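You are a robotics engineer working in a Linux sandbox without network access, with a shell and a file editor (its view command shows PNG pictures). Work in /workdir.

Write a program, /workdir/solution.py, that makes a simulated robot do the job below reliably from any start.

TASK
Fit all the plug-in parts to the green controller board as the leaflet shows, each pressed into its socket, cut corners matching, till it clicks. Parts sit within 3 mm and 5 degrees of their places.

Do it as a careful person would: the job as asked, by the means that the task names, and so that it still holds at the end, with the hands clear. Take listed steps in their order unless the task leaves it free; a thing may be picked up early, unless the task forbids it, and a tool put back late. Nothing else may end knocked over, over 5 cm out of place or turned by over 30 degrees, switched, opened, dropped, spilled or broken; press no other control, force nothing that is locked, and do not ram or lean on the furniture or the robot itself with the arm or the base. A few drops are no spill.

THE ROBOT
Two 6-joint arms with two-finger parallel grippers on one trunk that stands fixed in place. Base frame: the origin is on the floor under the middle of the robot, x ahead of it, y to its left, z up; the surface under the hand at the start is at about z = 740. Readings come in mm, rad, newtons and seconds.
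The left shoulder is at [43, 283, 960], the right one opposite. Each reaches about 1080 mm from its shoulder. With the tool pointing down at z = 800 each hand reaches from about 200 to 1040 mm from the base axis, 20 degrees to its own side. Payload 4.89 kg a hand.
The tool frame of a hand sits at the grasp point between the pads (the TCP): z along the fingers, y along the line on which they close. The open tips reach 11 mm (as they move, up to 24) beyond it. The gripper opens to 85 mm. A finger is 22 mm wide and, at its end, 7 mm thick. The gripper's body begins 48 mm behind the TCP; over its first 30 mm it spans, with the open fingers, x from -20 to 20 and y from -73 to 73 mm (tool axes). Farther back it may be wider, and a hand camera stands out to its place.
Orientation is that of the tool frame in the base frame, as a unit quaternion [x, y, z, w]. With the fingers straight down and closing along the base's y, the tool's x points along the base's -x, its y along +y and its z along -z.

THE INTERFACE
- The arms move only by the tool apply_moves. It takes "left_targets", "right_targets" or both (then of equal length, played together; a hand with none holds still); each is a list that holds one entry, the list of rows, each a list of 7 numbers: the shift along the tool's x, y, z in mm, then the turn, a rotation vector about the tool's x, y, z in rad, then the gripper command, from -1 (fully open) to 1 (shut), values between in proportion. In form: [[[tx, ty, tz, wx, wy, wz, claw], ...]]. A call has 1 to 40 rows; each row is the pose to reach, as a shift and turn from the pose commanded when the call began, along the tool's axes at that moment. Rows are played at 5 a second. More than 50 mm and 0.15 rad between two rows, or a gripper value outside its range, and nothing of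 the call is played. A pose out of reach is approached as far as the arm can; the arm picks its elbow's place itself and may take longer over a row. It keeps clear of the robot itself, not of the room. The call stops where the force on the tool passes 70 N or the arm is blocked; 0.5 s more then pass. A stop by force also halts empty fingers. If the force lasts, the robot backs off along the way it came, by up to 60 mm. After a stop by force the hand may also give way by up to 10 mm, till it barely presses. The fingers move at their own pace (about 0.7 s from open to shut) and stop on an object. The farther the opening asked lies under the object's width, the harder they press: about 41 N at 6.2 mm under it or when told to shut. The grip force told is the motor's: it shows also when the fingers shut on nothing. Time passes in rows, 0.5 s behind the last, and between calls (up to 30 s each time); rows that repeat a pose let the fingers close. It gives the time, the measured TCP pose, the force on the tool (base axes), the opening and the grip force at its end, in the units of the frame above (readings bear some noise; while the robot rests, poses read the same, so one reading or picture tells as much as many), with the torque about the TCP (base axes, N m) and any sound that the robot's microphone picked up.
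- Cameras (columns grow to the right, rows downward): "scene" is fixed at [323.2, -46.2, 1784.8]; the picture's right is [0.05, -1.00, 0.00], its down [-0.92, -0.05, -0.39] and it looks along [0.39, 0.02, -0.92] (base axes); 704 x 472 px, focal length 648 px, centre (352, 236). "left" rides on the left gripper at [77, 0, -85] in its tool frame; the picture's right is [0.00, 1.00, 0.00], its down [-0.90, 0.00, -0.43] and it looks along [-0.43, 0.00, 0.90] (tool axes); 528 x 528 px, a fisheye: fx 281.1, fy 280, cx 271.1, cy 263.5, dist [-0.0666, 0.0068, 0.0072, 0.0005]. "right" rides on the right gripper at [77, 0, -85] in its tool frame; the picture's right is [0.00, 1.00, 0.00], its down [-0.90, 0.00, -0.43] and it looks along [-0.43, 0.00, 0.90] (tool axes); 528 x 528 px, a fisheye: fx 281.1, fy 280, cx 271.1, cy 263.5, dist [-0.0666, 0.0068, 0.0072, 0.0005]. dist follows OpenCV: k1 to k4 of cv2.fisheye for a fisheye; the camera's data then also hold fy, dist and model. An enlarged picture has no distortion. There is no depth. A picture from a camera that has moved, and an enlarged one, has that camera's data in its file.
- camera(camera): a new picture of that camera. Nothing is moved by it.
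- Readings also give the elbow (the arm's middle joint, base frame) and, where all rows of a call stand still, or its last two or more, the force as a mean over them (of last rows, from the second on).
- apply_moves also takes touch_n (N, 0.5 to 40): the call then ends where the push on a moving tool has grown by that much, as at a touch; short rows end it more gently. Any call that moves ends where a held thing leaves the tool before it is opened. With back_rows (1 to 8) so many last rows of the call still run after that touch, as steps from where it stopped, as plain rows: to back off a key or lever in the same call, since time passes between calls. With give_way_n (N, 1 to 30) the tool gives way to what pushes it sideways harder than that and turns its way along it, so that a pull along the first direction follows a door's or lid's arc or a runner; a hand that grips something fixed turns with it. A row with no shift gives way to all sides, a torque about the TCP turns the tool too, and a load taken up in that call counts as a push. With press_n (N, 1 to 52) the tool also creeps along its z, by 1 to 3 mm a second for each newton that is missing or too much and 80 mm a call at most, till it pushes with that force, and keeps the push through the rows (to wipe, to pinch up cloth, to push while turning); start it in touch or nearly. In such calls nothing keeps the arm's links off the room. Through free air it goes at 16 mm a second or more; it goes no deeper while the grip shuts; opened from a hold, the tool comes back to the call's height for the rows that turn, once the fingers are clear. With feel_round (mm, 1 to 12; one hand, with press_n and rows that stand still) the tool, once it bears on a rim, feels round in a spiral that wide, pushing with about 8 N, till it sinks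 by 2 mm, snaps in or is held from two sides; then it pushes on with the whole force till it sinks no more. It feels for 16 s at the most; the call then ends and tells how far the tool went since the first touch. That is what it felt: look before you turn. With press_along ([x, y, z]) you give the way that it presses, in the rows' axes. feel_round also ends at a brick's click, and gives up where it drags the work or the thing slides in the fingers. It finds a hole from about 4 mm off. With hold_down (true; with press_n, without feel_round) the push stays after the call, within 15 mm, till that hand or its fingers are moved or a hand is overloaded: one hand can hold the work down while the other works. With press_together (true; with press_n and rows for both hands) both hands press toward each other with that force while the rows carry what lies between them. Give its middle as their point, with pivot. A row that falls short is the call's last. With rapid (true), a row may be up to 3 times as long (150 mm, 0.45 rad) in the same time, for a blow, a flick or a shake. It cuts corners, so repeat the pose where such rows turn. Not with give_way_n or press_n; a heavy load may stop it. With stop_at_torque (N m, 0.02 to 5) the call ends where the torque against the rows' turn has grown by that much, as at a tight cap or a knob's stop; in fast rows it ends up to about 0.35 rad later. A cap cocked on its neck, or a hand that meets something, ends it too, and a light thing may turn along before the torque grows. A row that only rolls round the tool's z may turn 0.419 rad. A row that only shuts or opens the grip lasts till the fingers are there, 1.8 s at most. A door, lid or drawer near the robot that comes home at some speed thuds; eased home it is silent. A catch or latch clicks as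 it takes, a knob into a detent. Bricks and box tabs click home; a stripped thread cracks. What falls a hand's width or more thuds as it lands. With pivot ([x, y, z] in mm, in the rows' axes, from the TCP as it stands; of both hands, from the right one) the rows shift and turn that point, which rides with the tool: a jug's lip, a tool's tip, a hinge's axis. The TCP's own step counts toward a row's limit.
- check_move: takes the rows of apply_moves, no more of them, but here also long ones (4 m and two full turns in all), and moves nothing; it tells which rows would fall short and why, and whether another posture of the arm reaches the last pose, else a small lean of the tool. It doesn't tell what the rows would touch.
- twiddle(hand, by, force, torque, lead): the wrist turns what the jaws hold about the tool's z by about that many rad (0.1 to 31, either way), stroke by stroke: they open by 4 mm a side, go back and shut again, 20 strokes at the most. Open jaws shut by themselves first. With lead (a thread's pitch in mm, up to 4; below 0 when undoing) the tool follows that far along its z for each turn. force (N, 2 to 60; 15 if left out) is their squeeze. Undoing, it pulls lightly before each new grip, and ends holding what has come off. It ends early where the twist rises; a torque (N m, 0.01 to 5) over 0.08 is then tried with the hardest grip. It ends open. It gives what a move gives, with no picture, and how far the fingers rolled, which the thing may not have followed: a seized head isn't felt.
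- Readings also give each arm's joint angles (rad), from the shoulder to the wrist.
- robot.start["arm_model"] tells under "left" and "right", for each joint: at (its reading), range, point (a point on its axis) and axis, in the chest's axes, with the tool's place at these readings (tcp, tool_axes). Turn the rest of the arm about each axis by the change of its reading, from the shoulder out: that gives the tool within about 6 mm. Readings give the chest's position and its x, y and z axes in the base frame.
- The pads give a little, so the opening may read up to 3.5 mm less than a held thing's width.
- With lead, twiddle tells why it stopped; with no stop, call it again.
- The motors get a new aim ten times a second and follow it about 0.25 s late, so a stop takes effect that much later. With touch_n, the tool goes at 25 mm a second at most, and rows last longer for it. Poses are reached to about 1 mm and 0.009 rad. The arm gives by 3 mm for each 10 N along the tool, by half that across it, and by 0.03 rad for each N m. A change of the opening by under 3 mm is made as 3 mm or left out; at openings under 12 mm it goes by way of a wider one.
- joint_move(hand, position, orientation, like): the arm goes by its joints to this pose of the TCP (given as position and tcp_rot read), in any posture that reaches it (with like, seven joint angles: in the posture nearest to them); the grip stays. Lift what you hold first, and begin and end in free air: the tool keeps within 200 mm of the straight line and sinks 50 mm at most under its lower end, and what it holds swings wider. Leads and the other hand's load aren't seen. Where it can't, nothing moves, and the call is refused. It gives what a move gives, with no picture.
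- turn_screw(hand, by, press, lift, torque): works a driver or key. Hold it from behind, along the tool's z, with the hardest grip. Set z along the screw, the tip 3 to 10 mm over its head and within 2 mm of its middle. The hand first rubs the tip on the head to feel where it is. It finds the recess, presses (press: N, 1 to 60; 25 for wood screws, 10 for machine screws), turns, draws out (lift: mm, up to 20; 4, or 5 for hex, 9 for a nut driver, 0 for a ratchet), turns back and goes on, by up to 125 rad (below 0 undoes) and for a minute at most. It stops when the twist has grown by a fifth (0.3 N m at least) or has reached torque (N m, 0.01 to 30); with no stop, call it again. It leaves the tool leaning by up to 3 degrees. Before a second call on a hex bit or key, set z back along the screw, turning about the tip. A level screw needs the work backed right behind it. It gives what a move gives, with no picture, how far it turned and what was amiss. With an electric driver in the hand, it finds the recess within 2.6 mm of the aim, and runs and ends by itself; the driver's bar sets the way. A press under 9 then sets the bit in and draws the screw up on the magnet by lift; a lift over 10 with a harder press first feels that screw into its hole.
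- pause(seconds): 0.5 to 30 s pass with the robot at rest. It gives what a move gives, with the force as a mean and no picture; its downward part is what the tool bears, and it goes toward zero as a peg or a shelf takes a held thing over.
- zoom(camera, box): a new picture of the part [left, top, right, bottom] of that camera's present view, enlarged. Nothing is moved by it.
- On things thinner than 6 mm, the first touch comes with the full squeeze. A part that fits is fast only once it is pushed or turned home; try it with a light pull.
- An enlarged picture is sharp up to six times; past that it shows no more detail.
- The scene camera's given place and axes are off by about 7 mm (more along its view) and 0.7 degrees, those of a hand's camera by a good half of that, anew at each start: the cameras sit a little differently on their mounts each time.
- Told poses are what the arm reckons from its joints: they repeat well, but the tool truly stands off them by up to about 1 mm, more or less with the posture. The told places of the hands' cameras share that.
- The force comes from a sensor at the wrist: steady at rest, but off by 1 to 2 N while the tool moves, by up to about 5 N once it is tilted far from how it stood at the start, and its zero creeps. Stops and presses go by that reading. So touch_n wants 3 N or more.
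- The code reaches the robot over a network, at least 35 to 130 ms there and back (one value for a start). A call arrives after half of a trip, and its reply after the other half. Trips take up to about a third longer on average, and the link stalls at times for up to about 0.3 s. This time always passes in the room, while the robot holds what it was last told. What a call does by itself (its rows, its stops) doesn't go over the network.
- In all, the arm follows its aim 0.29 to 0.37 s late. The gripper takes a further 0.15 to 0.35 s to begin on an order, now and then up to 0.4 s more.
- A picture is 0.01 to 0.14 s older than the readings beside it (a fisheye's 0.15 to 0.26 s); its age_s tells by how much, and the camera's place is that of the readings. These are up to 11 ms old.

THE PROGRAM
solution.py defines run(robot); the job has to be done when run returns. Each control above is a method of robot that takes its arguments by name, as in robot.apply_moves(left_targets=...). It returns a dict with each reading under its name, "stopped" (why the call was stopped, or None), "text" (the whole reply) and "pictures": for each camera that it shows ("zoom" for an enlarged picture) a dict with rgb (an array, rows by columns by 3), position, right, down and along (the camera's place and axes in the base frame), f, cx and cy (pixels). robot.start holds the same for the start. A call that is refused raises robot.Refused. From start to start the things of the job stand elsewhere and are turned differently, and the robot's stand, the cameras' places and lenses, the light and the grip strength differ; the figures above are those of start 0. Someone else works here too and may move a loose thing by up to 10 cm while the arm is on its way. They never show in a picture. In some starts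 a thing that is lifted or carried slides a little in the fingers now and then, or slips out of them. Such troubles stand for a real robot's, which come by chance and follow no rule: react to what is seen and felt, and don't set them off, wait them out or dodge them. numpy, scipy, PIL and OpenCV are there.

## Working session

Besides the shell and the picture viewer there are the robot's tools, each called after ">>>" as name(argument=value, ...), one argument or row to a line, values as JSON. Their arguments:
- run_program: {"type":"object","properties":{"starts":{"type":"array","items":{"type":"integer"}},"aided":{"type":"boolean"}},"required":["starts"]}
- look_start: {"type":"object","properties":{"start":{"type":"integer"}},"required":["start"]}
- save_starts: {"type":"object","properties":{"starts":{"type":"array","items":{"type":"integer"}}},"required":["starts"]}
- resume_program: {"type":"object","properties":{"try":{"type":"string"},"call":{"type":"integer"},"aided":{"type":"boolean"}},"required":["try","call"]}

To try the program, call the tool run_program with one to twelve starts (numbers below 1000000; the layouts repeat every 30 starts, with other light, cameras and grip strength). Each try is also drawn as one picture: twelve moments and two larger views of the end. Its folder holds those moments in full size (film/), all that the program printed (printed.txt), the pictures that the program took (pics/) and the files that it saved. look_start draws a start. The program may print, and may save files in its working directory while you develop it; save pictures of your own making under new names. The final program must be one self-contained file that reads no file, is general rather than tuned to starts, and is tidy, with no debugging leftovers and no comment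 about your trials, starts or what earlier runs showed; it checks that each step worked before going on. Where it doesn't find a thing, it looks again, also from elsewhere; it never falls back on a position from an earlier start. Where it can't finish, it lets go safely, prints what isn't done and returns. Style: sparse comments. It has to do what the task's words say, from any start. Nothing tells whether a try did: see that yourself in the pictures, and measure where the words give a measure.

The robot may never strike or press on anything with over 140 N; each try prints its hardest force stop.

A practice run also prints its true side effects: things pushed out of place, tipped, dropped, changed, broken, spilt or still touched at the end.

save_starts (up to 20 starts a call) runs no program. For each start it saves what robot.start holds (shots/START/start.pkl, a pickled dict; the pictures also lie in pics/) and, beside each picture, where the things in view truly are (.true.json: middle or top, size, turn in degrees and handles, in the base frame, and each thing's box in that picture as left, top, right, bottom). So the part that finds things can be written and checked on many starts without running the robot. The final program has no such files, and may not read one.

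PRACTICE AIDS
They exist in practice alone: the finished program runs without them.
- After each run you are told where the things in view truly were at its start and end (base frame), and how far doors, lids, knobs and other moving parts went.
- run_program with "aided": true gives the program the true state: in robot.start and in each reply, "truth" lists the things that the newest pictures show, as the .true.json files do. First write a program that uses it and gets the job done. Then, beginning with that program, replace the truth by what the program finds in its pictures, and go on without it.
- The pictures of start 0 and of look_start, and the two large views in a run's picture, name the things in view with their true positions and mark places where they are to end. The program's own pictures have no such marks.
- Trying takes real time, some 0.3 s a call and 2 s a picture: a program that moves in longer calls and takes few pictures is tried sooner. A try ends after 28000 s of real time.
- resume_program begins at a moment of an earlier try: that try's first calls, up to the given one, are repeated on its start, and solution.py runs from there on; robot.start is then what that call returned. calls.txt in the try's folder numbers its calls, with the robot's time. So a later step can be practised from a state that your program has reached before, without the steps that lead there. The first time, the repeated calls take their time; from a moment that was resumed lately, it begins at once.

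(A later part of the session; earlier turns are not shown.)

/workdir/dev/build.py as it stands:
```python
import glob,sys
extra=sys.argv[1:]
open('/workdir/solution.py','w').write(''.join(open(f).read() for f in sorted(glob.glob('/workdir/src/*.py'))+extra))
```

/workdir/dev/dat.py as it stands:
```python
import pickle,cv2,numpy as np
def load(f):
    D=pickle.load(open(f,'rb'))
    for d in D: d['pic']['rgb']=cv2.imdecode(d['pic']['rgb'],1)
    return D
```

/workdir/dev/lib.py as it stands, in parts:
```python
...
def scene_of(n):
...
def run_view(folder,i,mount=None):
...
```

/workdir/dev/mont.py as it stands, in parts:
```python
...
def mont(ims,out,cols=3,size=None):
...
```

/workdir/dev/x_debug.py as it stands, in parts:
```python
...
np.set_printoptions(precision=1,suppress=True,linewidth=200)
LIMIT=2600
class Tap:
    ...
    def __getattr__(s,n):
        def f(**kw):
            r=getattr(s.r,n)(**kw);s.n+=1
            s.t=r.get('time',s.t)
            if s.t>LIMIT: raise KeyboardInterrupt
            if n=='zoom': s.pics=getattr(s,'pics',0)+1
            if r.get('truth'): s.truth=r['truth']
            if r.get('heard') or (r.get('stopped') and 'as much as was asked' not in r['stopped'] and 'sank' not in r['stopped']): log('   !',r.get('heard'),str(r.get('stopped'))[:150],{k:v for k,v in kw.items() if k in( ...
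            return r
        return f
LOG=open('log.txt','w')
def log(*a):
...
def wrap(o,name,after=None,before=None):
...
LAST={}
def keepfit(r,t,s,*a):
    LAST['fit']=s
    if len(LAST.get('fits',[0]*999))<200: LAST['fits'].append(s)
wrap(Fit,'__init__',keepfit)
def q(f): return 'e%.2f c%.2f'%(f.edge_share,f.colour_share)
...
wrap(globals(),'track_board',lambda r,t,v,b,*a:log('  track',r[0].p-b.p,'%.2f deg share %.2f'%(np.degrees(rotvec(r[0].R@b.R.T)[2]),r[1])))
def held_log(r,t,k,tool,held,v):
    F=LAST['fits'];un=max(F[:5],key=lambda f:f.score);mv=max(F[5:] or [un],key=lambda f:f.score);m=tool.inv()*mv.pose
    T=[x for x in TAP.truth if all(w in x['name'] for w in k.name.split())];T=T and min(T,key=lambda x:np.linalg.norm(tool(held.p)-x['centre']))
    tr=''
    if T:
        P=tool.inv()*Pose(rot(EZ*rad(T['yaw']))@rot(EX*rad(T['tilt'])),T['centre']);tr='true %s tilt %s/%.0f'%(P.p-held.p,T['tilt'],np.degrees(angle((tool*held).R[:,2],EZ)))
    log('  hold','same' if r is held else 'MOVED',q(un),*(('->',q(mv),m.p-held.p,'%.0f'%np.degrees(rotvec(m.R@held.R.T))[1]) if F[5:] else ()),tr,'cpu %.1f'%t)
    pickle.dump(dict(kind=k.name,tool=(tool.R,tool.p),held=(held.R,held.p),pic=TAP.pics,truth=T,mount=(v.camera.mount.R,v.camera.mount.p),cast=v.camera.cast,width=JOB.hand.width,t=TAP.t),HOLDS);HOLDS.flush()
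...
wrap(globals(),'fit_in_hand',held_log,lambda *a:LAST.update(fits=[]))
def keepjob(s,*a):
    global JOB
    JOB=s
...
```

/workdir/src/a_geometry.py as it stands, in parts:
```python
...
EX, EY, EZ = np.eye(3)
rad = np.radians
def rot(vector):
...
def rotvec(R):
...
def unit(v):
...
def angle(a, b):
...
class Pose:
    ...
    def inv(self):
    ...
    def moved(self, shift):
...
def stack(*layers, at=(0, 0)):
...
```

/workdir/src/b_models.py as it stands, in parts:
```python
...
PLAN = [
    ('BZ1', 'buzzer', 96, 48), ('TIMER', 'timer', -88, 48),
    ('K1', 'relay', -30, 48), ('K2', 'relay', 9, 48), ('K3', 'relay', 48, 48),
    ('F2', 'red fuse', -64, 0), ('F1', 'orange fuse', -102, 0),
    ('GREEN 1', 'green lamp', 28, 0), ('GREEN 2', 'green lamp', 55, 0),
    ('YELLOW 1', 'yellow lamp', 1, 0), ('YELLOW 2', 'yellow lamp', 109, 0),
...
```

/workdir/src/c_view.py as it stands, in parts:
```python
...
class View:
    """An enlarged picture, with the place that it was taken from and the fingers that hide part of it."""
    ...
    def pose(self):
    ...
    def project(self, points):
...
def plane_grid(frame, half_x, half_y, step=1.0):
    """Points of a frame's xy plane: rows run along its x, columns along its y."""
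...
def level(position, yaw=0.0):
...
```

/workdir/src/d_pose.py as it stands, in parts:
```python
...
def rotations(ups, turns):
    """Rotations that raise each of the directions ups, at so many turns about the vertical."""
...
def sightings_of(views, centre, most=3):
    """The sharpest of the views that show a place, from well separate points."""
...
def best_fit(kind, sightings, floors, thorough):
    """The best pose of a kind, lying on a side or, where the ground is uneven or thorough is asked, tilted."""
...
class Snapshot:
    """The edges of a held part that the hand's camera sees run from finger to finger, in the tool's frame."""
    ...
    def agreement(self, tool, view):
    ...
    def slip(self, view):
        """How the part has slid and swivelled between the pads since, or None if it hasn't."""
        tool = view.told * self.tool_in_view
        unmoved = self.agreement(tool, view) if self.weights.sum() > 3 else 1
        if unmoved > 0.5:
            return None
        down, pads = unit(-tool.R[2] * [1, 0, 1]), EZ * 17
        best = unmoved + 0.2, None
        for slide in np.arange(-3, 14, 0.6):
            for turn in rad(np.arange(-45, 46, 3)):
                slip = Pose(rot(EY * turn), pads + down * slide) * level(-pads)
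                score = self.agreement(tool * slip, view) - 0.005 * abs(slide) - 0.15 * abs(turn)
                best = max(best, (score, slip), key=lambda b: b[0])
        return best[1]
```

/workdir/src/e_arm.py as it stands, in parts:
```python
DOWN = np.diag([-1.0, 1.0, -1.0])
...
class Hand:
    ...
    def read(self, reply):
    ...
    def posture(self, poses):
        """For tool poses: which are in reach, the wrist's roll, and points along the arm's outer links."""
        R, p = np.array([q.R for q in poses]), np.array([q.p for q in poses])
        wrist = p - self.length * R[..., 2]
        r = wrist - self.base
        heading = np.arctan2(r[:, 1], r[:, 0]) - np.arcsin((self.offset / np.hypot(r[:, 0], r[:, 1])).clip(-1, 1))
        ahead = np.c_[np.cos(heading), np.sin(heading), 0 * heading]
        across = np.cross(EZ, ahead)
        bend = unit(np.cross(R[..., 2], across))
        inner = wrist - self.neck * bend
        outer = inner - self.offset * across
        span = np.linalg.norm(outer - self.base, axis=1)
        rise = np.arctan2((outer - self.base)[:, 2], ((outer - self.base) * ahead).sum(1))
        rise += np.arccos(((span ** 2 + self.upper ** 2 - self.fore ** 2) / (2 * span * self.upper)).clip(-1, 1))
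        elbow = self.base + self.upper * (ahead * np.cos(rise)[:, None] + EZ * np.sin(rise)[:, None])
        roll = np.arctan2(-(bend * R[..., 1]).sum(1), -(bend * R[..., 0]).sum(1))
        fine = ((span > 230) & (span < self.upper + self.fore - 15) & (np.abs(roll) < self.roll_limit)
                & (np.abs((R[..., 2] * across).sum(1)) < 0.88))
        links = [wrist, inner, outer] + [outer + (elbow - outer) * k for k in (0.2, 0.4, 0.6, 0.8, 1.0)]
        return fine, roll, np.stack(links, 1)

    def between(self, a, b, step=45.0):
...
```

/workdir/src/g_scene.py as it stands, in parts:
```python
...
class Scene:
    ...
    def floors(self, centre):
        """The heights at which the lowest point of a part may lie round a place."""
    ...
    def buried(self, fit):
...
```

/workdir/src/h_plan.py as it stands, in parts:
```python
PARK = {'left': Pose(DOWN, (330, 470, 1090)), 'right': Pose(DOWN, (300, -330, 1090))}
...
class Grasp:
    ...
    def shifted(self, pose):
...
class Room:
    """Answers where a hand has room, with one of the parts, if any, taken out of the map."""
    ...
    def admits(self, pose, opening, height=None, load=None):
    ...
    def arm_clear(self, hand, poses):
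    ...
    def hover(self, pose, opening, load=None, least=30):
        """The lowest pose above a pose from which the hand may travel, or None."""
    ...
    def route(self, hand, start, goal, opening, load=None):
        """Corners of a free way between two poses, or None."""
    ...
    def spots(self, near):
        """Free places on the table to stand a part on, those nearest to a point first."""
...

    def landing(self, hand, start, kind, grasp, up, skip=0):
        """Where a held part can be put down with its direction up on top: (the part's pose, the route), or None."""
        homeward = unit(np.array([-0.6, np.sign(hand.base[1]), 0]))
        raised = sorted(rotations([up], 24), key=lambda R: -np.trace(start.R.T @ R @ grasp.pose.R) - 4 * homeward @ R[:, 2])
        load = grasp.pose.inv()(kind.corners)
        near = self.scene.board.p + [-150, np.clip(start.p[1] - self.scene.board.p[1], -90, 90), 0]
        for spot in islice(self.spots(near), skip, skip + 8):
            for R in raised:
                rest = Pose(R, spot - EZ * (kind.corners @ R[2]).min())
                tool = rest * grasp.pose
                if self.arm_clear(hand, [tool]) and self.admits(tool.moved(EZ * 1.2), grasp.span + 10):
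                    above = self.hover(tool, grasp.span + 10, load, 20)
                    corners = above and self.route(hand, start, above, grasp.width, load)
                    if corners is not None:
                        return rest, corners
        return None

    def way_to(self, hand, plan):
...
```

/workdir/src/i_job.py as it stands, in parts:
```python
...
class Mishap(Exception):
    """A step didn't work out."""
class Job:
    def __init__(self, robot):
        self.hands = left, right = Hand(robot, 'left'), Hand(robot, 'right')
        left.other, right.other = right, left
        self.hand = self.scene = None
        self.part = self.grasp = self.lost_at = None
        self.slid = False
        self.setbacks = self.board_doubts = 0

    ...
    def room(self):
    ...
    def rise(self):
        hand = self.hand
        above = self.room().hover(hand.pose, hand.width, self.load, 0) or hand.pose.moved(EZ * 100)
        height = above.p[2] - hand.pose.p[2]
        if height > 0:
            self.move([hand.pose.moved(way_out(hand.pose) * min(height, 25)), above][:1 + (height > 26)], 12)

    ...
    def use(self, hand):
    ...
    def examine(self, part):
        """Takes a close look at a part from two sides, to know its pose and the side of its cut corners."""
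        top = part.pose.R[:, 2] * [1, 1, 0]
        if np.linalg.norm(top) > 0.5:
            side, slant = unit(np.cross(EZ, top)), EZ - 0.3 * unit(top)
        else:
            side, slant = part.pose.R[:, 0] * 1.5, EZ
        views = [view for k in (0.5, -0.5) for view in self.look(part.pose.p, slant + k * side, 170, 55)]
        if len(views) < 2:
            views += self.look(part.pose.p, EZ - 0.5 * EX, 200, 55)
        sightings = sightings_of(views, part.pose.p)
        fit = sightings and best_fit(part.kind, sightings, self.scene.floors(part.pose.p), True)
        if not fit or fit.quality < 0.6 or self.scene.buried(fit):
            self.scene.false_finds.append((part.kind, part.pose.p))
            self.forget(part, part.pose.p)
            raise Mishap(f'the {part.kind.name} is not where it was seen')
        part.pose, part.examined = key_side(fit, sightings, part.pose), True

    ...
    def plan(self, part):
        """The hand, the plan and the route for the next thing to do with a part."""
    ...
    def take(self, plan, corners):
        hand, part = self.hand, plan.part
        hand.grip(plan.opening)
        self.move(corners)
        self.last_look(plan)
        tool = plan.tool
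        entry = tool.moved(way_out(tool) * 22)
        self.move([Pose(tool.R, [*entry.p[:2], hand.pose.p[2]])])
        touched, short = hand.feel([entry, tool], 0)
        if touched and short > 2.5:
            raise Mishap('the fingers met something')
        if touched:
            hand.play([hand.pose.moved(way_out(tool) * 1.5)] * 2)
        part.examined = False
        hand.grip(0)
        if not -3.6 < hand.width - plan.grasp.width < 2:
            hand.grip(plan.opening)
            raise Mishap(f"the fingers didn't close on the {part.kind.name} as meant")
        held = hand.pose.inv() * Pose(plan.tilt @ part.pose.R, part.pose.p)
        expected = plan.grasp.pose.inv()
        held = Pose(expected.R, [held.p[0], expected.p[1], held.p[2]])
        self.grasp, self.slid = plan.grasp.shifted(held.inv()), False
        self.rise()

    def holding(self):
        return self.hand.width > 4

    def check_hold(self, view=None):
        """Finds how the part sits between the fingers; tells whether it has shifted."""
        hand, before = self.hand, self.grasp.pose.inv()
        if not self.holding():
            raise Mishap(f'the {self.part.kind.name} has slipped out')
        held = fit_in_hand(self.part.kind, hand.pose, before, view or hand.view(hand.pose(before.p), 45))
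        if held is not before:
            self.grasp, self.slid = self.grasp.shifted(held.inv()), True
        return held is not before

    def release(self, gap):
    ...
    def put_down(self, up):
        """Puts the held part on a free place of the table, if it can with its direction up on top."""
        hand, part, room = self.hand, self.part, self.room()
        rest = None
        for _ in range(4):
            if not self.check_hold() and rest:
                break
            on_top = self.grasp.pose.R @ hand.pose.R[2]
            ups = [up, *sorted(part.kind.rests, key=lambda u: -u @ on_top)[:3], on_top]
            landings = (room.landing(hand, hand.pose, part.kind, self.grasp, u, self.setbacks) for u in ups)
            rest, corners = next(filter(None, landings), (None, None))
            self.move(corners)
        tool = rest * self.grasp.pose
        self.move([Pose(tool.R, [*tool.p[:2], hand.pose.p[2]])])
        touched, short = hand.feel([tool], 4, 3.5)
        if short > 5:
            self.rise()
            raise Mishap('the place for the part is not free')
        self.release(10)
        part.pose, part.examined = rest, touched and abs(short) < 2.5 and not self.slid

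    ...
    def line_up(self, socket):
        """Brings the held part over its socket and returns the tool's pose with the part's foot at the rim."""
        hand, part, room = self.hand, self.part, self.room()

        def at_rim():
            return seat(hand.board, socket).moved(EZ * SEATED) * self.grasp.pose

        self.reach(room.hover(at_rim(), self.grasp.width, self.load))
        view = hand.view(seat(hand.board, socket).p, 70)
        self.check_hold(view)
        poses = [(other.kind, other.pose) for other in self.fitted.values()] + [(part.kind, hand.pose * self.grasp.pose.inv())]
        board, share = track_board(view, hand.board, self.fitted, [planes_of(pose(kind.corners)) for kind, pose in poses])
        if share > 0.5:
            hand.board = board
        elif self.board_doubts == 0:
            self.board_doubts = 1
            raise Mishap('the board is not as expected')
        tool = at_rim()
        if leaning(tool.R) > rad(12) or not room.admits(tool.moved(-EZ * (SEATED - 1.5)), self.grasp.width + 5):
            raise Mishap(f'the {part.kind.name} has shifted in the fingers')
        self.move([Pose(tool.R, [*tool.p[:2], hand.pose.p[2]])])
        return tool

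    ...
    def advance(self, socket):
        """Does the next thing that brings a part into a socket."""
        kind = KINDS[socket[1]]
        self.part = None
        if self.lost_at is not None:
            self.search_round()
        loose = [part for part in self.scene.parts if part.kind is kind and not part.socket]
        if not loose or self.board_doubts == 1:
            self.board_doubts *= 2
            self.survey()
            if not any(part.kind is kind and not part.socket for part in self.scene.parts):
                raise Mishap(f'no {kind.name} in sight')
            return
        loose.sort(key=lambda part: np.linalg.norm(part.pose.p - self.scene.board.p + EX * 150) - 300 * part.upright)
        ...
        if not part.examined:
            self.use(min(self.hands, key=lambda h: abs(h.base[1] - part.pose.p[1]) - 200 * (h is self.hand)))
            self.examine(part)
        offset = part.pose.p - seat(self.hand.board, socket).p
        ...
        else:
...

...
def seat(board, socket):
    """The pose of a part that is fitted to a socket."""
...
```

```bash
cd /workdir && python3 - <<'E'
def sub(f,*pairs):
    s=open(f).read()
    for a,b in zip(pairs[::2],pairs[1::2]):
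        assert s.count(a)==1,(f,a,s.count(a))
        s=s.replace(a,b)
    open(f,'w').write(s)
sub('src/d_pose.py','unmoved > 0.5:','unmoved > 0.65:','best = unmoved + 0.2, None','best = unmoved + 0.15, None')
sub('src/e_arm.py','''        fine = ((span > 230) & (span < self.upper + self.fore - 15) & (np.abs(roll) < self.roll_limit)
                & (np.abs((R[..., 2] * across).sum(1)) < 0.88))
        links = [wrist, inner, outer] + [outer + (elbow - outer) * k for k in (0.2, 0.4, 0.6, 0.8, 1.0)]
        return fine, roll, np.stack(links, 1)
''','''        links = np.stack([wrist, inner, outer] + [outer + (elbow - outer) * k for k in (0.2, 0.4, 0.6, 0.8, 1.0)], 1)
        x, y, z = np.moveaxis(links, 2, 0)
        at_trunk = ((x < np.interp(z, [860, 950], [235, 190])) & (np.abs(y) < 320) & (z < 1100)).any(1)
        fine = ((span > 230) & (span < self.upper + self.fore - 15) & (np.abs(roll) < self.roll_limit)
                & (np.abs((R[..., 2] * across).sum(1)) < 0.88) & ~at_trunk)
        return fine, roll, links
''')
sub('src/h_plan.py','''    def landing(self, hand, start, kind, grasp, up, skip=0):
        """Where a held part can be put down with its direction up on top: (the part's pose, the route), or None."""
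        homeward = unit(np.array([-0.6, np.sign(hand.base[1]), 0]))
        raised = sorted(rotations([up], 24), key=lambda R: -np.trace(start.R.T @ R @ grasp.pose.R) - 4 * homeward @ R[:, 2])
        load = grasp.pose.inv()(kind.corners)
        near = self.scene.board.p + [-150, np.clip(start.p[1] - self.scene.board.p[1], -90, 90), 0]
        for spot in islice(self.spots(near), skip, skip + 8):
            for R in raised:
                rest = Pose(R, spot - EZ * (kind.corners @ R[2]).min())
                tool = rest * grasp.pose
                if self.arm_clear(hand, [tool]) and self.admits(tool.moved(EZ * 1.2), grasp.span + 10):
                    above = self.hover(tool, grasp.span + 10, load, 20)
                    corners = above and self.route(hand, start, above, grasp.width, load)
                    if corners is not None:
                        return rest, corners
        return None
''','''    def handy(self, hand, rest):
        """Whether a part at rest stands, or lies so that the hand can come at it from the side of its top."""
        if rest.R[2, 2] > 0.9:
            return True
        heading = np.arctan2(rest.R[1, 2], rest.R[0, 2])
        tools = [Pose(rot(EZ * (heading + aside)) @ rot(EY * lean) @ DOWN, rest.p + EZ * 28)
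                 for aside, lean in rad([(-8, 57), (0, 35), (8, 57)])]
        return self.arm_clear(hand, tools) and all(self.admits(tool, 55) for tool in tools)

    def landing(self, hand, start, kind, grasp, up, skip=0, picky=True):
        """Where a held part can be put down with its direction up on top: (the part's pose, the route), or None."""
        raised = sorted(rotations([up], 24), key=lambda R: -np.trace(start.R.T @ R @ grasp.pose.R))
        load = grasp.pose.inv()(kind.corners)
        near = self.scene.board.p + [-150, np.clip(start.p[1] - self.scene.board.p[1], -90, 90), 0]
        for spot in islice(self.spots(near), skip, skip + 8):
            for R in raised:
                rest = Pose(R, spot - EZ * (kind.corners @ R[2]).min())
                tool = rest * grasp.pose
                if (self.arm_clear(hand, [tool]) and self.admits(tool.moved(EZ * 1.2), grasp.span + 10)
                        and (not picky or self.handy(hand, rest))):
                    above = self.hover(tool, grasp.span + 10, load, 20)
                    corners = above and self.route(hand, start, above, grasp.width, load)
                    if corners is not None:
                        return rest, corners
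        return None
''')
sub('src/i_job.py','self.part = self.grasp = self.lost_at = None','self.part = self.grasp = self.snapshot = self.lost_at = None',
'''        above = self.room().hover(hand.pose, hand.width, self.load, 0) or hand.pose.moved(EZ * 100)
''','''        room = Room(self.scene, self.grasp and self.part)
        above = room.hover(hand.pose, hand.width, self.load, 0) or hand.pose.moved(EZ * 100)
''',
'''        self.grasp, self.slid = plan.grasp.shifted(held.inv()), False
        self.rise()
''','''        self.grasp, self.slid = plan.grasp.shifted(held.inv()), False
        self.snapshot = Snapshot(part.kind, hand.pose, held, hand.view(hand.pose(held.p), 45))
        self.rise()
''',
'''    def check_hold(self, view=None):
        """Finds how the part sits between the fingers; tells whether it has shifted."""
        hand, before = self.hand, self.grasp.pose.inv()
        if not self.holding():
            raise Mishap(f'the {self.part.kind.name} has slipped out')
        held = fit_in_hand(self.part.kind, hand.pose, before, view or hand.view(hand.pose(before.p), 45))
        if held is not before:
            self.grasp, self.slid = self.grasp.shifted(held.inv()), True
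        return held is not before
''','''    def check_hold(self):
        """Finds how the part sits between the fingers; tells whether it has shifted."""
        hand, kind, held = self.hand, self.part.kind, self.grasp.pose.inv()
        if not self.holding():
            raise Mishap(f'the {kind.name} has slipped out')
        view = hand.view(hand.pose(held.p), 45)
        slip = self.snapshot.slip(view)
        if slip:
            self.grasp, self.slid = self.grasp.shifted((slip * held).inv()), True
            self.snapshot = Snapshot(kind, hand.pose, slip * held, view)
        return slip is not None
''',
'''            landings = (room.landing(hand, hand.pose, part.kind, self.grasp, u, self.setbacks) for u in ups)
''','''            landings = (room.landing(hand, hand.pose, part.kind, self.grasp, u, self.setbacks, picky)
                        for u in ups for picky in (True, False))
''',
'''        view = hand.view(seat(hand.board, socket).p, 70)
        self.check_hold(view)
''','''        self.check_hold()
        view = hand.view(seat(hand.board, socket).p, 70)
''',
'''        sightings = sightings_of(views, part.pose.p)
        fit = sightings and best_fit(part.kind, sightings, self.scene.floors(part.pose.p), True)
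        if not fit or fit.quality < 0.6 or self.scene.buried(fit):
''','''        sightings = sightings_of(views, part.pose.p)
        if not sightings:
            raise Mishap(f'no way to look at the {part.kind.name}')
        fit = best_fit(part.kind, sightings, self.scene.floors(part.pose.p), True)
        if fit.quality < 0.6 or self.scene.buried(fit):
''',
'''            self.use(min(self.hands, key=lambda h: abs(h.base[1] - part.pose.p[1]) - 200 * (h is self.hand)))
''','''            hands = sorted(self.hands, key=lambda h: abs(h.base[1] - part.pose.p[1]) - 200 * (h is self.hand))
            self.use(hands[self.setbacks % 4 == 3])
''',
'''        self.part = None
        if self.lost_at is not None:
''','''        self.part = None
        self.rise()
        if self.lost_at is not None:
''')
sub('dev/x_debug.py','LIMIT=2600','LIMIT=4200')
s=open('dev/x_debug.py').read()
a=s.index('def held_log');b=s.index('def keepjob')
s=s[:a]+'''def true_in_hand():
    k,tool,held=JOB.part.kind,JOB.hand.pose,JOB.grasp.pose.inv()
    T=[x for x in TAP.truth if all(w in x['name'] for w in k.name.split())];T=T and min(T,key=lambda x:np.linalg.norm(tool(held.p)-x['centre']))
    return T,('true %s tilt %s/%.0f'%(tool.inv()(np.array(T['centre'],float))-held.p,T['tilt'],np.degrees(angle((tool*held).R[:,2],EZ))) if T else '')
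def held_log(r,t,S,v):
    tool,held=JOB.hand.pose,JOB.grasp.pose.inv();T,tr=true_in_hand()
    g=lambda m:'g%.2f'%S.agreement(v.told*S.tool_in_view*m,v)
    log('  hold','MOVED' if r else 'same',g(level([0,0,0])),*(('->',g(r),r(held.p)-held.p,'%.0f'%np.degrees(rotvec(r.R))[1]) if r else ()),tr,'w%.1f'%JOB.hand.width)
    pickle.dump(dict(kind=JOB.part.kind.name,tool=(tool.R,tool.p),held=(held.R,held.p),pic=TAP.pics,ref=LAST['ref'],truth=T,mount=(v.camera.mount.R,v.camera.mount.p),cast=v.camera.cast,width=JOB.hand.width,t=TAP.t),HOLDS);HOLDS.flush()
HOLDS=open('holds.pkl','wb')
wrap(Snapshot,'slip',held_log)
wrap(Snapshot,'__init__',lambda r,t,s,*a:(LAST.update(ref=TAP.pics),log('  snap w%.0f'%s.weights.sum(),true_in_hand()[1])))
'''+s[b:]
s=s.replace("    if len(LAST.get('fits',[0]*999))<200: LAST['fits'].append(s)\n","")
s=s.replace("            return r\n        return f","            if 'out of reach' in r['text']: log('   ! SHORT',r['text'][r['text'].index('out of reach'):][:150])\n            return r\n        return f")
open('dev/x_debug.py','w').write(s)
E
cd dev && cat > t12.py <<'E'
from lib import *
for n in 1,3,4,7:
    S,H=scene_of(n)
    for h in H: h.pose=PARK[h.side]
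    class J(Job):
        def __init__(s): s.hands=H;s.hand=H[1];s.scene=S;s.setbacks=0;s.grasp=None
    j=J();out=''
    for label,name,x,y in PLAN:
        P=[p for p in S.parts if p.kind.name==name]
        if not P: continue
        P.sort(key=lambda part: np.linalg.norm(part.pose.p - S.board.p + EX * 150) - 300 * part.upright)
        p=j.part=P[0];out+=' ';t=time.time()
        for step in range(5):
            try: h,pl,c=j.plan(p)
            except Mishap: out+='X';break
            j.hand=h
            out+=('F' if pl.up is None else 'S%d'%pl.grasp.firmness if pl.up[2]>.9 else 'h')+("'" if h.side=='left' else '')
            if pl.up is None: break
            p.pose=j.room().landing(h,c[-1],p.kind,pl.grasp,pl.up)[0]
        if time.time()-t>6: out+='[%ds]'%(time.time()-t)
        p.pose=seat(S.board,(label,name,x,y));p.socket=(label,name,x,y);P=None;p.kind=copy(p.kind);p.kind.name='done'
    print(n,out,flush=True)
E
export OMP_NUM_THREADS=1 OPENBLAS_NUM_THREADS=1; python3 t12.py
```

```text
1  F S24F hS20F S16'F' S20'F' hS22F S20'F' S6F S5'F' hS5F S5'F' S5'F' S4F S24F S24'F' hS23F[16s] hS24F hS24F
3  F' h'S25'F' S21'F' h'S21'F' h'S21'F' S20F S20'F' S5'F' S4F hS7F h'S7'F' S5F h'S7'F' S24F S23F S22F S23F S25'F'
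4  F' hS25F hS21F hS21F S21'F' S17F h'S22'F' S4F h'S6'F' S6'F' S3F h'S7'F' S5F S24F S23F S26F S24'F' hS24F
7  F' hS25F S20F h'S21F S20F S20F S20'F' hS7F S3'F' h'S5'F' S4F S12F S6'F' S24F S24'F' F h'S24'F' hS24F
```

```bash
cd /workdir && python3 dev/build.py dev/x_debug.py && python3 -c "import solution"
```

```text
(no output)
```

>>> run_program(
  starts=[5,6,7,8],
  aided=true,
)

```text
start 5: the program ran to its end; ended at 2117 s after 1085 calls; force stops 0; side effects: none; picture: runs/030_start5/film.png
truly, at the start (base frame, mm): grey timer module middle [854.0, -265.0, 747.0], turned -61.0 degrees; blue relay board middle [756.0, -274.0, 749.0], turned -41.0 degrees; blue relay board middle [751.0, 217.0, 749.0], turned 11.0 degrees; blue relay board middle [781.0, 427.0, 749.0], turned 131.0 degrees; black buzzer board middle [518.0, 267.0, 753.0], turned -155.0 degrees; orange fuse carrier middle [752.0, 289.0, 746.0], turned -123.0 degrees; red fuse carrier middle [413.0, -172.0, 746.0], turned -27.0 degrees; red lamp board middle [399.0, 15.0, 748.0], turned -102.0 degrees; yellow lamp board middle [423.0, -318.0, 748.0], turned -115.0 degrees; green lamp board middle [528.0, 382.0, 748.0], turned 75.0 degrees; green lamp board middle [739.0, 73.0, 748.0], turned -36.0 degrees; red lamp board middle [733.0, -90.0, 748.0], turned 156.0 degrees; yellow lamp board middle [741.0, 125.0, 748.0], turned 49.0 degrees; white coding block middle [757.0, -387.0, 746.0], turned 54.0 degrees; orange terminal block middle [512.0, 182.0, 747.0], turned 115.0 degrees; grey terminal block middle [586.0, -378.0, 747.0], turned 174.0 degrees
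truly, at the end (base frame, mm): grey timer module middle [660.0, 98.0, 778.0], turned -90.0 degrees; blue relay board middle [660.0, 1.0, 775.0], turned -90.0 degrees; blue relay board middle [660.0, 40.0, 775.0], turned -89.0 degrees; blue relay board middle [660.0, -38.0, 775.0], turned -90.0 degrees; black buzzer board middle [660.0, -86.0, 774.0], turned -90.0 degrees; orange fuse carrier middle [612.0, 112.0, 773.0], turned -90.0 degrees; red fuse carrier middle [612.0, 74.0, 773.0], turned -90.0 degrees; red lamp board middle [612.0, 36.0, 777.0], turned -90.0 degrees; yellow lamp board middle [612.0, -99.0, 777.0], turned -91.0 degrees; green lamp board middle [612.0, -45.0, 777.0], turned -90.0 degrees; green lamp board middle [612.0, -18.0, 777.0], turned -90.0 degrees; red lamp board middle [612.0, -72.0, 777.0], turned -90.0 degrees; yellow lamp board middle [612.0, 9.0, 777.0], turned -89.0 degrees; white coding block middle [564.0, 116.0, 774.0], turned -90.0 degrees; orange terminal block middle [564.0, 44.0, 773.0], turned -90.0 degrees; grey terminal block middle [564.0, 4.0, 773.0], turned -90.0 degrees
K3: stopped in row 8 (left hand): the held thing left the tool; the commanded pose is now the measured one
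All parts are fitted.

start 6: the program ran to its end; ended at 1944 s after 1025 calls; force stops 0; side effects: none; picture: runs/030_start6/film.png
truly, at the start (base frame, mm): grey timer module middle [586.0, -339.0, 750.0], turned -180.0 degrees; blue relay board middle [646.0, -333.0, 750.0], turned 0.0 degrees; blue relay board middle [617.0, 294.0, 758.0], turned -76.0 degrees; blue relay board middle [422.0, -8.0, 749.0], turned -111.0 degrees; black buzzer board middle [672.0, 150.0, 753.0], turned 91.0 degrees; orange fuse carrier middle [545.0, 177.0, 751.0], turned -37.0 degrees; red fuse carrier middle [699.0, 65.0, 746.0], turned -67.0 degrees; red lamp board middle [598.0, 246.0, 755.0], turned 89.0 degrees; yellow lamp board middle [731.0, -171.0, 748.0], turned 58.0 degrees; green lamp board middle [536.0, 391.0, 748.0], turned -65.0 degrees; green lamp board middle [693.0, -332.0, 748.0], turned -92.0 degrees; red lamp board middle [379.0, -210.0, 748.0], turned -3.0 degrees; yellow lamp board middle [653.0, 384.0, 748.0], turned 120.0 degrees; white coding block middle [471.0, -339.0, 746.0], turned -95.0 degrees; orange terminal block middle [424.0, 153.0, 747.0], turned 125.0 degrees; grey terminal block middle [686.0, -86.0, 747.0], turned -110.0 degrees
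truly, at the end (base frame, mm): grey timer module middle [610.0, 98.0, 777.0], turned -89.0 degrees; blue relay board middle [609.0, -38.0, 775.0], turned -90.0 degrees; blue relay board middle [610.0, 1.0, 775.0], turned -91.0 degrees; blue relay board middle [610.0, 40.0, 775.0], turned -90.0 degrees; black buzzer board middle [609.0, -86.0, 774.0], turned -90.0 degrees; orange fuse carrier middle [562.0, 112.0, 773.0], turned -90.0 degrees; red fuse carrier middle [562.0, 74.0, 773.0], turned -90.0 degrees; red lamp board middle [561.0, -72.0, 777.0], turned -90.0 degrees; yellow lamp board middle [562.0, 9.0, 777.0], turned -90.0 degrees; green lamp board middle [562.0, -18.0, 777.0], turned -90.0 degrees; green lamp board middle [561.0, -45.0, 777.0], turned -90.0 degrees; red lamp board middle [562.0, 36.0, 777.0], turned -90.0 degrees; yellow lamp board middle [561.0, -99.0, 777.0], turned -90.0 degrees; white coding block middle [514.0, 116.0, 774.0], turned -90.0 degrees; orange terminal block middle [514.0, 44.0, 773.0], turned -90.0 degrees; grey terminal block middle [514.0, 4.0, 773.0], turned -90.0 degrees
K3: stopped in row 4 (right hand): the held thing left the tool; the commanded pose is now the measured one
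F1: the orange fuse is not where it was seen
All parts are fitted.

start 7: the program ran to its end; ended at 1906 s after 1038 calls; force stops 0; side effects: none; picture: runs/030_start7/film.png
truly, at the start (base frame, mm): grey timer module middle [848.0, -206.0, 747.0], turned -177.0 degrees; blue relay board middle [648.0, -394.0, 749.0], turned 115.0 degrees; blue relay board middle [465.0, 45.0, 749.0], turned -34.0 degrees; blue relay board middle [394.0, 162.0, 749.0], turned -113.0 degrees; black buzzer board middle [578.0, 296.0, 760.0], turned 60.0 degrees; orange fuse carrier middle [737.0, 393.0, 746.0], turned -95.0 degrees; red fuse carrier middle [474.0, -191.0, 746.0], turned -15.0 degrees; red lamp board middle [518.0, 371.0, 748.0], turned -24.0 degrees; yellow lamp board middle [750.0, -224.0, 748.0], turned -146.0 degrees; green lamp board middle [708.0, 285.0, 755.0], turned -103.0 degrees; green lamp board middle [614.0, -155.0, 749.0], turned 180.0 degrees; red lamp board middle [548.0, -187.0, 749.0], turned 56.0 degrees; yellow lamp board middle [725.0, 198.0, 750.0], turned 111.0 degrees; white coding block middle [683.0, -240.0, 762.0], turned 114.0 degrees; orange terminal block middle [508.0, 274.0, 747.0], turned 157.0 degrees; grey terminal block middle [786.0, -283.0, 747.0], turned -121.0 degrees
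truly, at the end (base frame, mm): grey timer module middle [660.0, 98.0, 778.0], turned -90.0 degrees; blue relay board middle [660.0, -38.0, 775.0], turned -89.0 degrees; blue relay board middle [660.0, 40.0, 775.0], turned -89.0 degrees; blue relay board middle [660.0, 1.0, 775.0], turned -90.0 degrees; black buzzer board middle [660.0, -86.0, 774.0], turned -90.0 degrees; orange fuse carrier middle [612.0, 112.0, 773.0], turned -90.0 degrees; red fuse carrier middle [612.0, 74.0, 773.0], turned -90.0 degrees; red lamp board middle [612.0, -72.0, 777.0], turned -90.0 degrees; yellow lamp board middle [612.0, -99.0, 777.0], turned -90.0 degrees; green lamp board middle [612.0, -45.0, 777.0], turned -91.0 degrees; green lamp board middle [612.0, -18.0, 777.0], turned -90.0 degrees; red lamp board middle [612.0, 36.0, 777.0], turned -88.0 degrees; yellow lamp board middle [612.0, 9.0, 777.0], turned -90.0 degrees; white coding block middle [564.0, 116.0, 774.0], turned -90.0 degrees; orange terminal block middle [564.0, 44.0, 773.0], turned -90.0 degrees; grey terminal block middle [564.0, 4.0, 773.0], turned -90.0 degrees
TIMER: stopped in row 5 (right hand): the held thing left the tool; the commanded pose is now the measured one
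OUT A: stopped in row 9 (left hand): the held thing left the tool; the commanded pose is now the measured one
All parts are fitted.

start 8: the program ran to its end; ended at 1869 s after 954 calls; force stops 0; side effects: none; picture: runs/030_start8/film.png
truly, at the start (base frame, mm): grey timer module middle [803.0, -83.0, 747.0], turned 68.0 degrees; blue relay board middle [708.0, -310.0, 756.0], turned -136.0 degrees; blue relay board middle [605.0, 199.0, 753.0], turned -144.0 degrees; blue relay board middle [503.0, 207.0, 749.0], turned 3.0 degrees; black buzzer board middle [826.0, 130.0, 753.0], turned -173.0 degrees; orange fuse carrier middle [733.0, 194.0, 753.0], turned 2.0 degrees; red fuse carrier middle [787.0, -190.0, 746.0], turned 172.0 degrees; red lamp board middle [678.0, 322.0, 748.0], turned 160.0 degrees; yellow lamp board middle [753.0, -230.0, 748.0], turned 156.0 degrees; green lamp board middle [793.0, 80.0, 748.0], turned 22.0 degrees; green lamp board middle [583.0, -422.0, 748.0], turned 156.0 degrees; red lamp board middle [737.0, -424.0, 748.0], turned -63.0 degrees; yellow lamp board middle [785.0, 298.0, 748.0], turned 103.0 degrees; white coding block middle [511.0, -152.0, 746.0], turned -129.0 degrees; orange terminal block middle [442.0, 91.0, 747.0], turned 10.0 degrees; grey terminal block middle [537.0, -217.0, 747.0], turned -49.0 degrees
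truly, at the end (base frame, mm): grey timer module middle [710.0, 48.0, 778.0], turned -90.0 degrees; blue relay board middle [710.0, -88.0, 775.0], turned -90.0 degrees; blue relay board middle [710.0, -49.0, 775.0], turned -90.0 degrees; blue relay board middle [710.0, -10.0, 775.0], turned -90.0 degrees; black buzzer board middle [710.0, -136.0, 774.0], turned -90.0 degrees; orange fuse carrier middle [662.0, 62.0, 773.0], turned -90.0 degrees; red fuse carrier middle [662.0, 24.0, 773.0], turned -90.0 degrees; red lamp board middle [662.0, -14.0, 777.0], turned -90.0 degrees; yellow lamp board middle [662.0, -41.0, 777.0], turned -90.0 degrees; green lamp board middle [662.0, -68.0, 777.0], turned -90.0 degrees; green lamp board middle [662.0, -95.0, 777.0], turned -90.0 degrees; red lamp board middle [662.0, -122.0, 777.0], turned -90.0 degrees; yellow lamp board middle [662.0, -149.0, 777.0], turned -90.0 degrees; white coding block middle [614.0, 66.0, 774.0], turned -90.0 degrees; orange terminal block middle [614.0, -6.0, 773.0], turned -90.0 degrees; grey terminal block middle [614.0, -46.0, 773.0], turned -90.0 degrees
All parts are fitted.
```

```bash
cd /workdir && python3 dev/sum.py runs/030_* && grep -H -E "MOVED|SHORT|RECOVER" runs/030_*/log.txt | cut -c10-190; grep -h " hold same" runs/030_*/log.txt | awk '{print substr($6,2)}' | sort -n | awk '{a[NR]=$1}END{print NR,a[1],a[2],a[3],a[int(NR/20)],a[int(NR/2)]}'
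```

```text
runs/030_start5 [survey 54] | BZ1:F'(20) | TIMER:SF(30) | K1:h'S'~~F'(12) | K2:hS~F(12) | K3:h'!S'F'(30) | F2:hSF(20) | F1:S'F'(47) | GREEN1:h'S'~F'(20) | GREEN2:S'F'(12) | YELLOW1:h'S'F'(30) | YELLOW2:hSFx~(20) | RED1:hSF(12) | RED2:hS~SF(20) | CALLKEYS:SF(40) | 12VIN:S'F'x(30) | CODE:hSF(30) | OUTA:S~F(20) | OUTB:h'~S'F'(30) 2116.7 #1085 p301 end cpu 122 mem 769
runs/030_start6 [survey 44] | BZ1:F'(20) | TIMER:S~F(40) | K1:hSF(20) | K2:S'F'(20) | K3:hS!hSF(30) | F2:SF(20) | F1:h'S'!S'F'(40) | GREEN1:S'~F'(30) | GREEN2:SF(12) | YELLOW1:SF(12) | YELLOW2:h'S'F'(20) | RED1:hS~F(30) | RED2:h'S'F'(12) | CALLKEYS:SF(30) | 12VIN:S'F'(30) | CODE:hSF(20) | OUTA:SF(20) | OUTB:S'F'x(12) 1943.6 #1025 p288 end cpu 99 mem 698
runs/030_start7 [survey 65]['buzzer'] | BZ1:[survey 43]F'x(30) | TIMER:hS!SF(47) | K1:SF(30) | K2:h'SF(20) | K3:SF~(20) | F2:SF(40) | F1:S'F'(40) | GREEN1:hSF(20) | GREEN2:h'S'~F'(40) | YELLOW1:h'S'F'(30) | YELLOW2:SF(30) | RED1:S~F(30) | RED2:S'F'(30) | CALLKEYS:SF(30) | 12VIN:S'F'(20) | CODE:F(20) | OUTA:h'S'!F'(30) | OUTB:hSF(12) 1905.5 #1038 p294 end cpu 165 mem 893
runs/030_start8 [survey 81] | BZ1:F'(30) | TIMER:h'S'F'(20) | K1:S'F'(20) | K2:S'F'(12) | K3:SF(20) | F2:SF(30) | F1:S'F'(47) | GREEN1:h'S'F'(12) | GREEN2:SF(30) | YELLOW1:hhSF(12) | YELLOW2:h'S'F'(20) | RED1:h'S'F'(20) | RED2:hSF(30) | CALLKEYS:SF(40) | 12VIN:SF(30) | CODE:SF(30) | OUTA:h'S'F'(12) | OUTB:hSF(20) 1869.4 #954 p261 end cpu 133 mem 735
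start5/log.txt: 358.7 #182 p60   hold MOVED g0.50 -> g0.70 [0.8 0.  0.9] 0 true [-0.2  0.5  1.2] tilt 1/0 w18.9
start5/log.txt: 360.9 #184 p61   hold MOVED g0.44 -> g0.71 [1.5 0.  1.8] 0 true [1.2 0.3 1.2] tilt 2/0 w18.9
start5/log.txt: 489.7 #246 p79   hold MOVED g0.45 -> g0.79 [1.8 0.  1.5] 0 true [ 1.9 -0.5  2.5] tilt 1/0 w18.9
start5/log.txt: 575.8 #291 p92 RECOVER stopped in row 8 (left hand): the held thing left the tool; the commanded pose is now the measured one fit e0.81 c0.59 best e0.79 c0.68
start5/log.txt: 946.9 #487 p142   hold MOVED g0.57 -> g0.78 [-1.   0.   0.7] 0 true [-0.2 -0.6 -0.4] tilt 1/0 w16.6
start5/log.txt:1294.5 #666 p191   hold MOVED g0.49 -> g0.79 [0.4 0.  8.4] 3 true [0.5 0.1 3.6] tilt 0/0 w14.8
start5/log.txt:1502.5 #775 p218   hold MOVED g0.53 -> g0.81 [1.1 0.  1.2] 3 true [ 0.7 -0.7  0.7] tilt 1/0 w16.6
start5/log.txt:1932.0 #990 p275   hold MOVED g0.28 -> g0.69 [ 0.6  0.  -0.9] -6  w22.9
start5/log.txt:2023.0 #1036 p289   hold MOVED g0.33 -> g0.71 [0.2 0.  1.2] 0  w24.1
start6/log.txt: 233.5 #118 p45   hold MOVED g0.38 -> g0.69 [2.1 0.  2.9] 0 true [ 1.1 -0.4  4.6] tilt 3/0 w40.1
start6/log.txt: 555.2 #286 p88 RECOVER stopped in row 4 (right hand): the held thing left the tool; the commanded pose is now the measured one fit e0.70 c0.67 best e0.76 c0.69
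start6/log.txt: 868.4 #445 p129 RECOVER the orange fuse is not where it was seen fit e0.17 c-0.68 best e0.17 c-0.68
start6/log.txt: 989.0 #515 p149   hold MOVED g0.33 -> g0.70 [-0.4  0.  -0.5] 0 true [-2.3 -0.1  0.9] tilt 1/0 w16.8
start6/log.txt:1340.7 #710 p204   hold MOVED g0.62 -> g0.81 [-1.2  0.   0.9] -3 true [ 0.  -0.8 -0.1] tilt 0/0 w16.8
start7/log.txt: 337.4 #185 p74 RECOVER stopped in row 5 (right hand): the held thing left the tool; the commanded pose is now the measured one fit e0.65 c0.77 best e0.68 c0.68
start7/log.txt: 681.2 #374 p123   hold MOVED g0.32 -> g0.81 [0.  0.  3.6] 0 true [-0.4 -0.3  3.6] tilt 0/0 w15.5
start7/log.txt:1055.8 #578 p172   hold MOVED g0.64 -> g0.80 [-0.5  0.   0.3] 0 true [-0.9  0.   0.7] tilt 1/0 w16.8
start7/log.txt:1335.2 #728 p212   hold MOVED g0.45 -> g0.68 [0.8 0.  2.1] 3 true [ 0.3 -0.2  1. ] tilt 0/0 w16.8
start7/log.txt:1743.4 #948 p269 RECOVER stopped in row 9 (left hand): the held thing left the tool; the commanded pose is now the measured one fit e0.71 c0.79 best e0.78 c0.74
282 0.52 0.59 0.60 0.68 0.88
```

View /workdir/runs/030_start7/film.png

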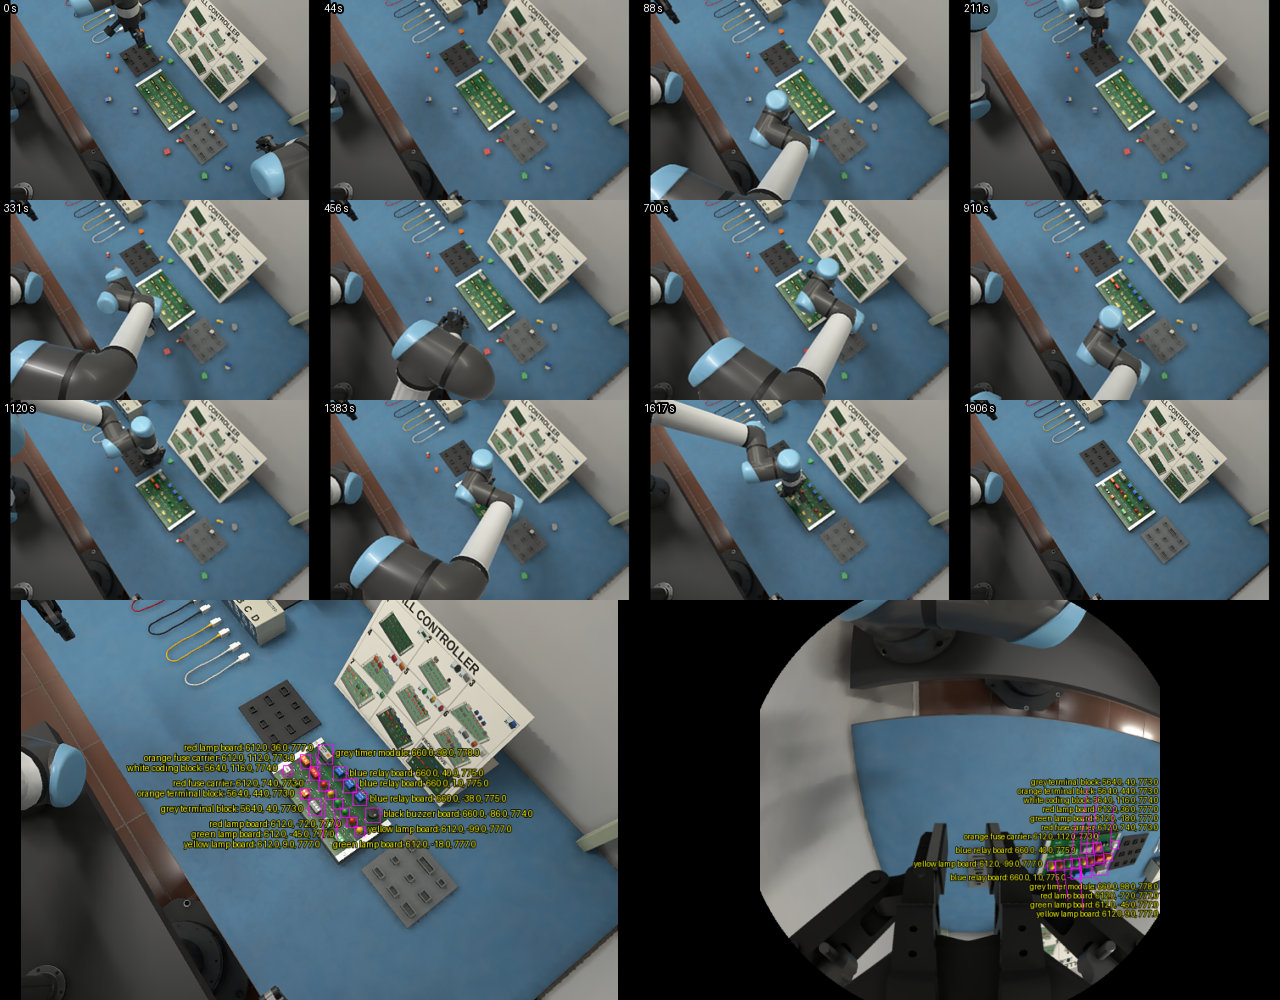

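```bash
cd /workdir/dev && cat > t15.py <<'E'
from lib import *
import re
ims=[]
for f in sys.argv[1:]:
    L=[l for l in open(f'/workdir/runs/{f}/log.txt') if ' calib ' in l][0]
    n=int(L.split()[2][1:]);k=int(L.split()[4]);p,mp,mr=[np.array(x.split(),float) for x in re.findall(r'\[([^\]]*)\]',L)]
    j,C=run_view(f,n-k+1,Pose(rot(rad(mr)),mp));v=View(j,C)
    g=plane_grid(level(p-EZ*6,-np.pi/2),125,72,0.36)
    im=cv2.remap(j['rgb'][:,:,::-1].copy(),v.project(g).astype('f'),None,cv2.INTER_CUBIC).transpose(1,0,2)[::-1]
    ims.append(np.ascontiguousarray(im))
mont(ims,'../pics/m.png',2)
E
python3 t15.py 025_start{2,3} 030_start{5,6,7,8}
```

```text
(no output)
```

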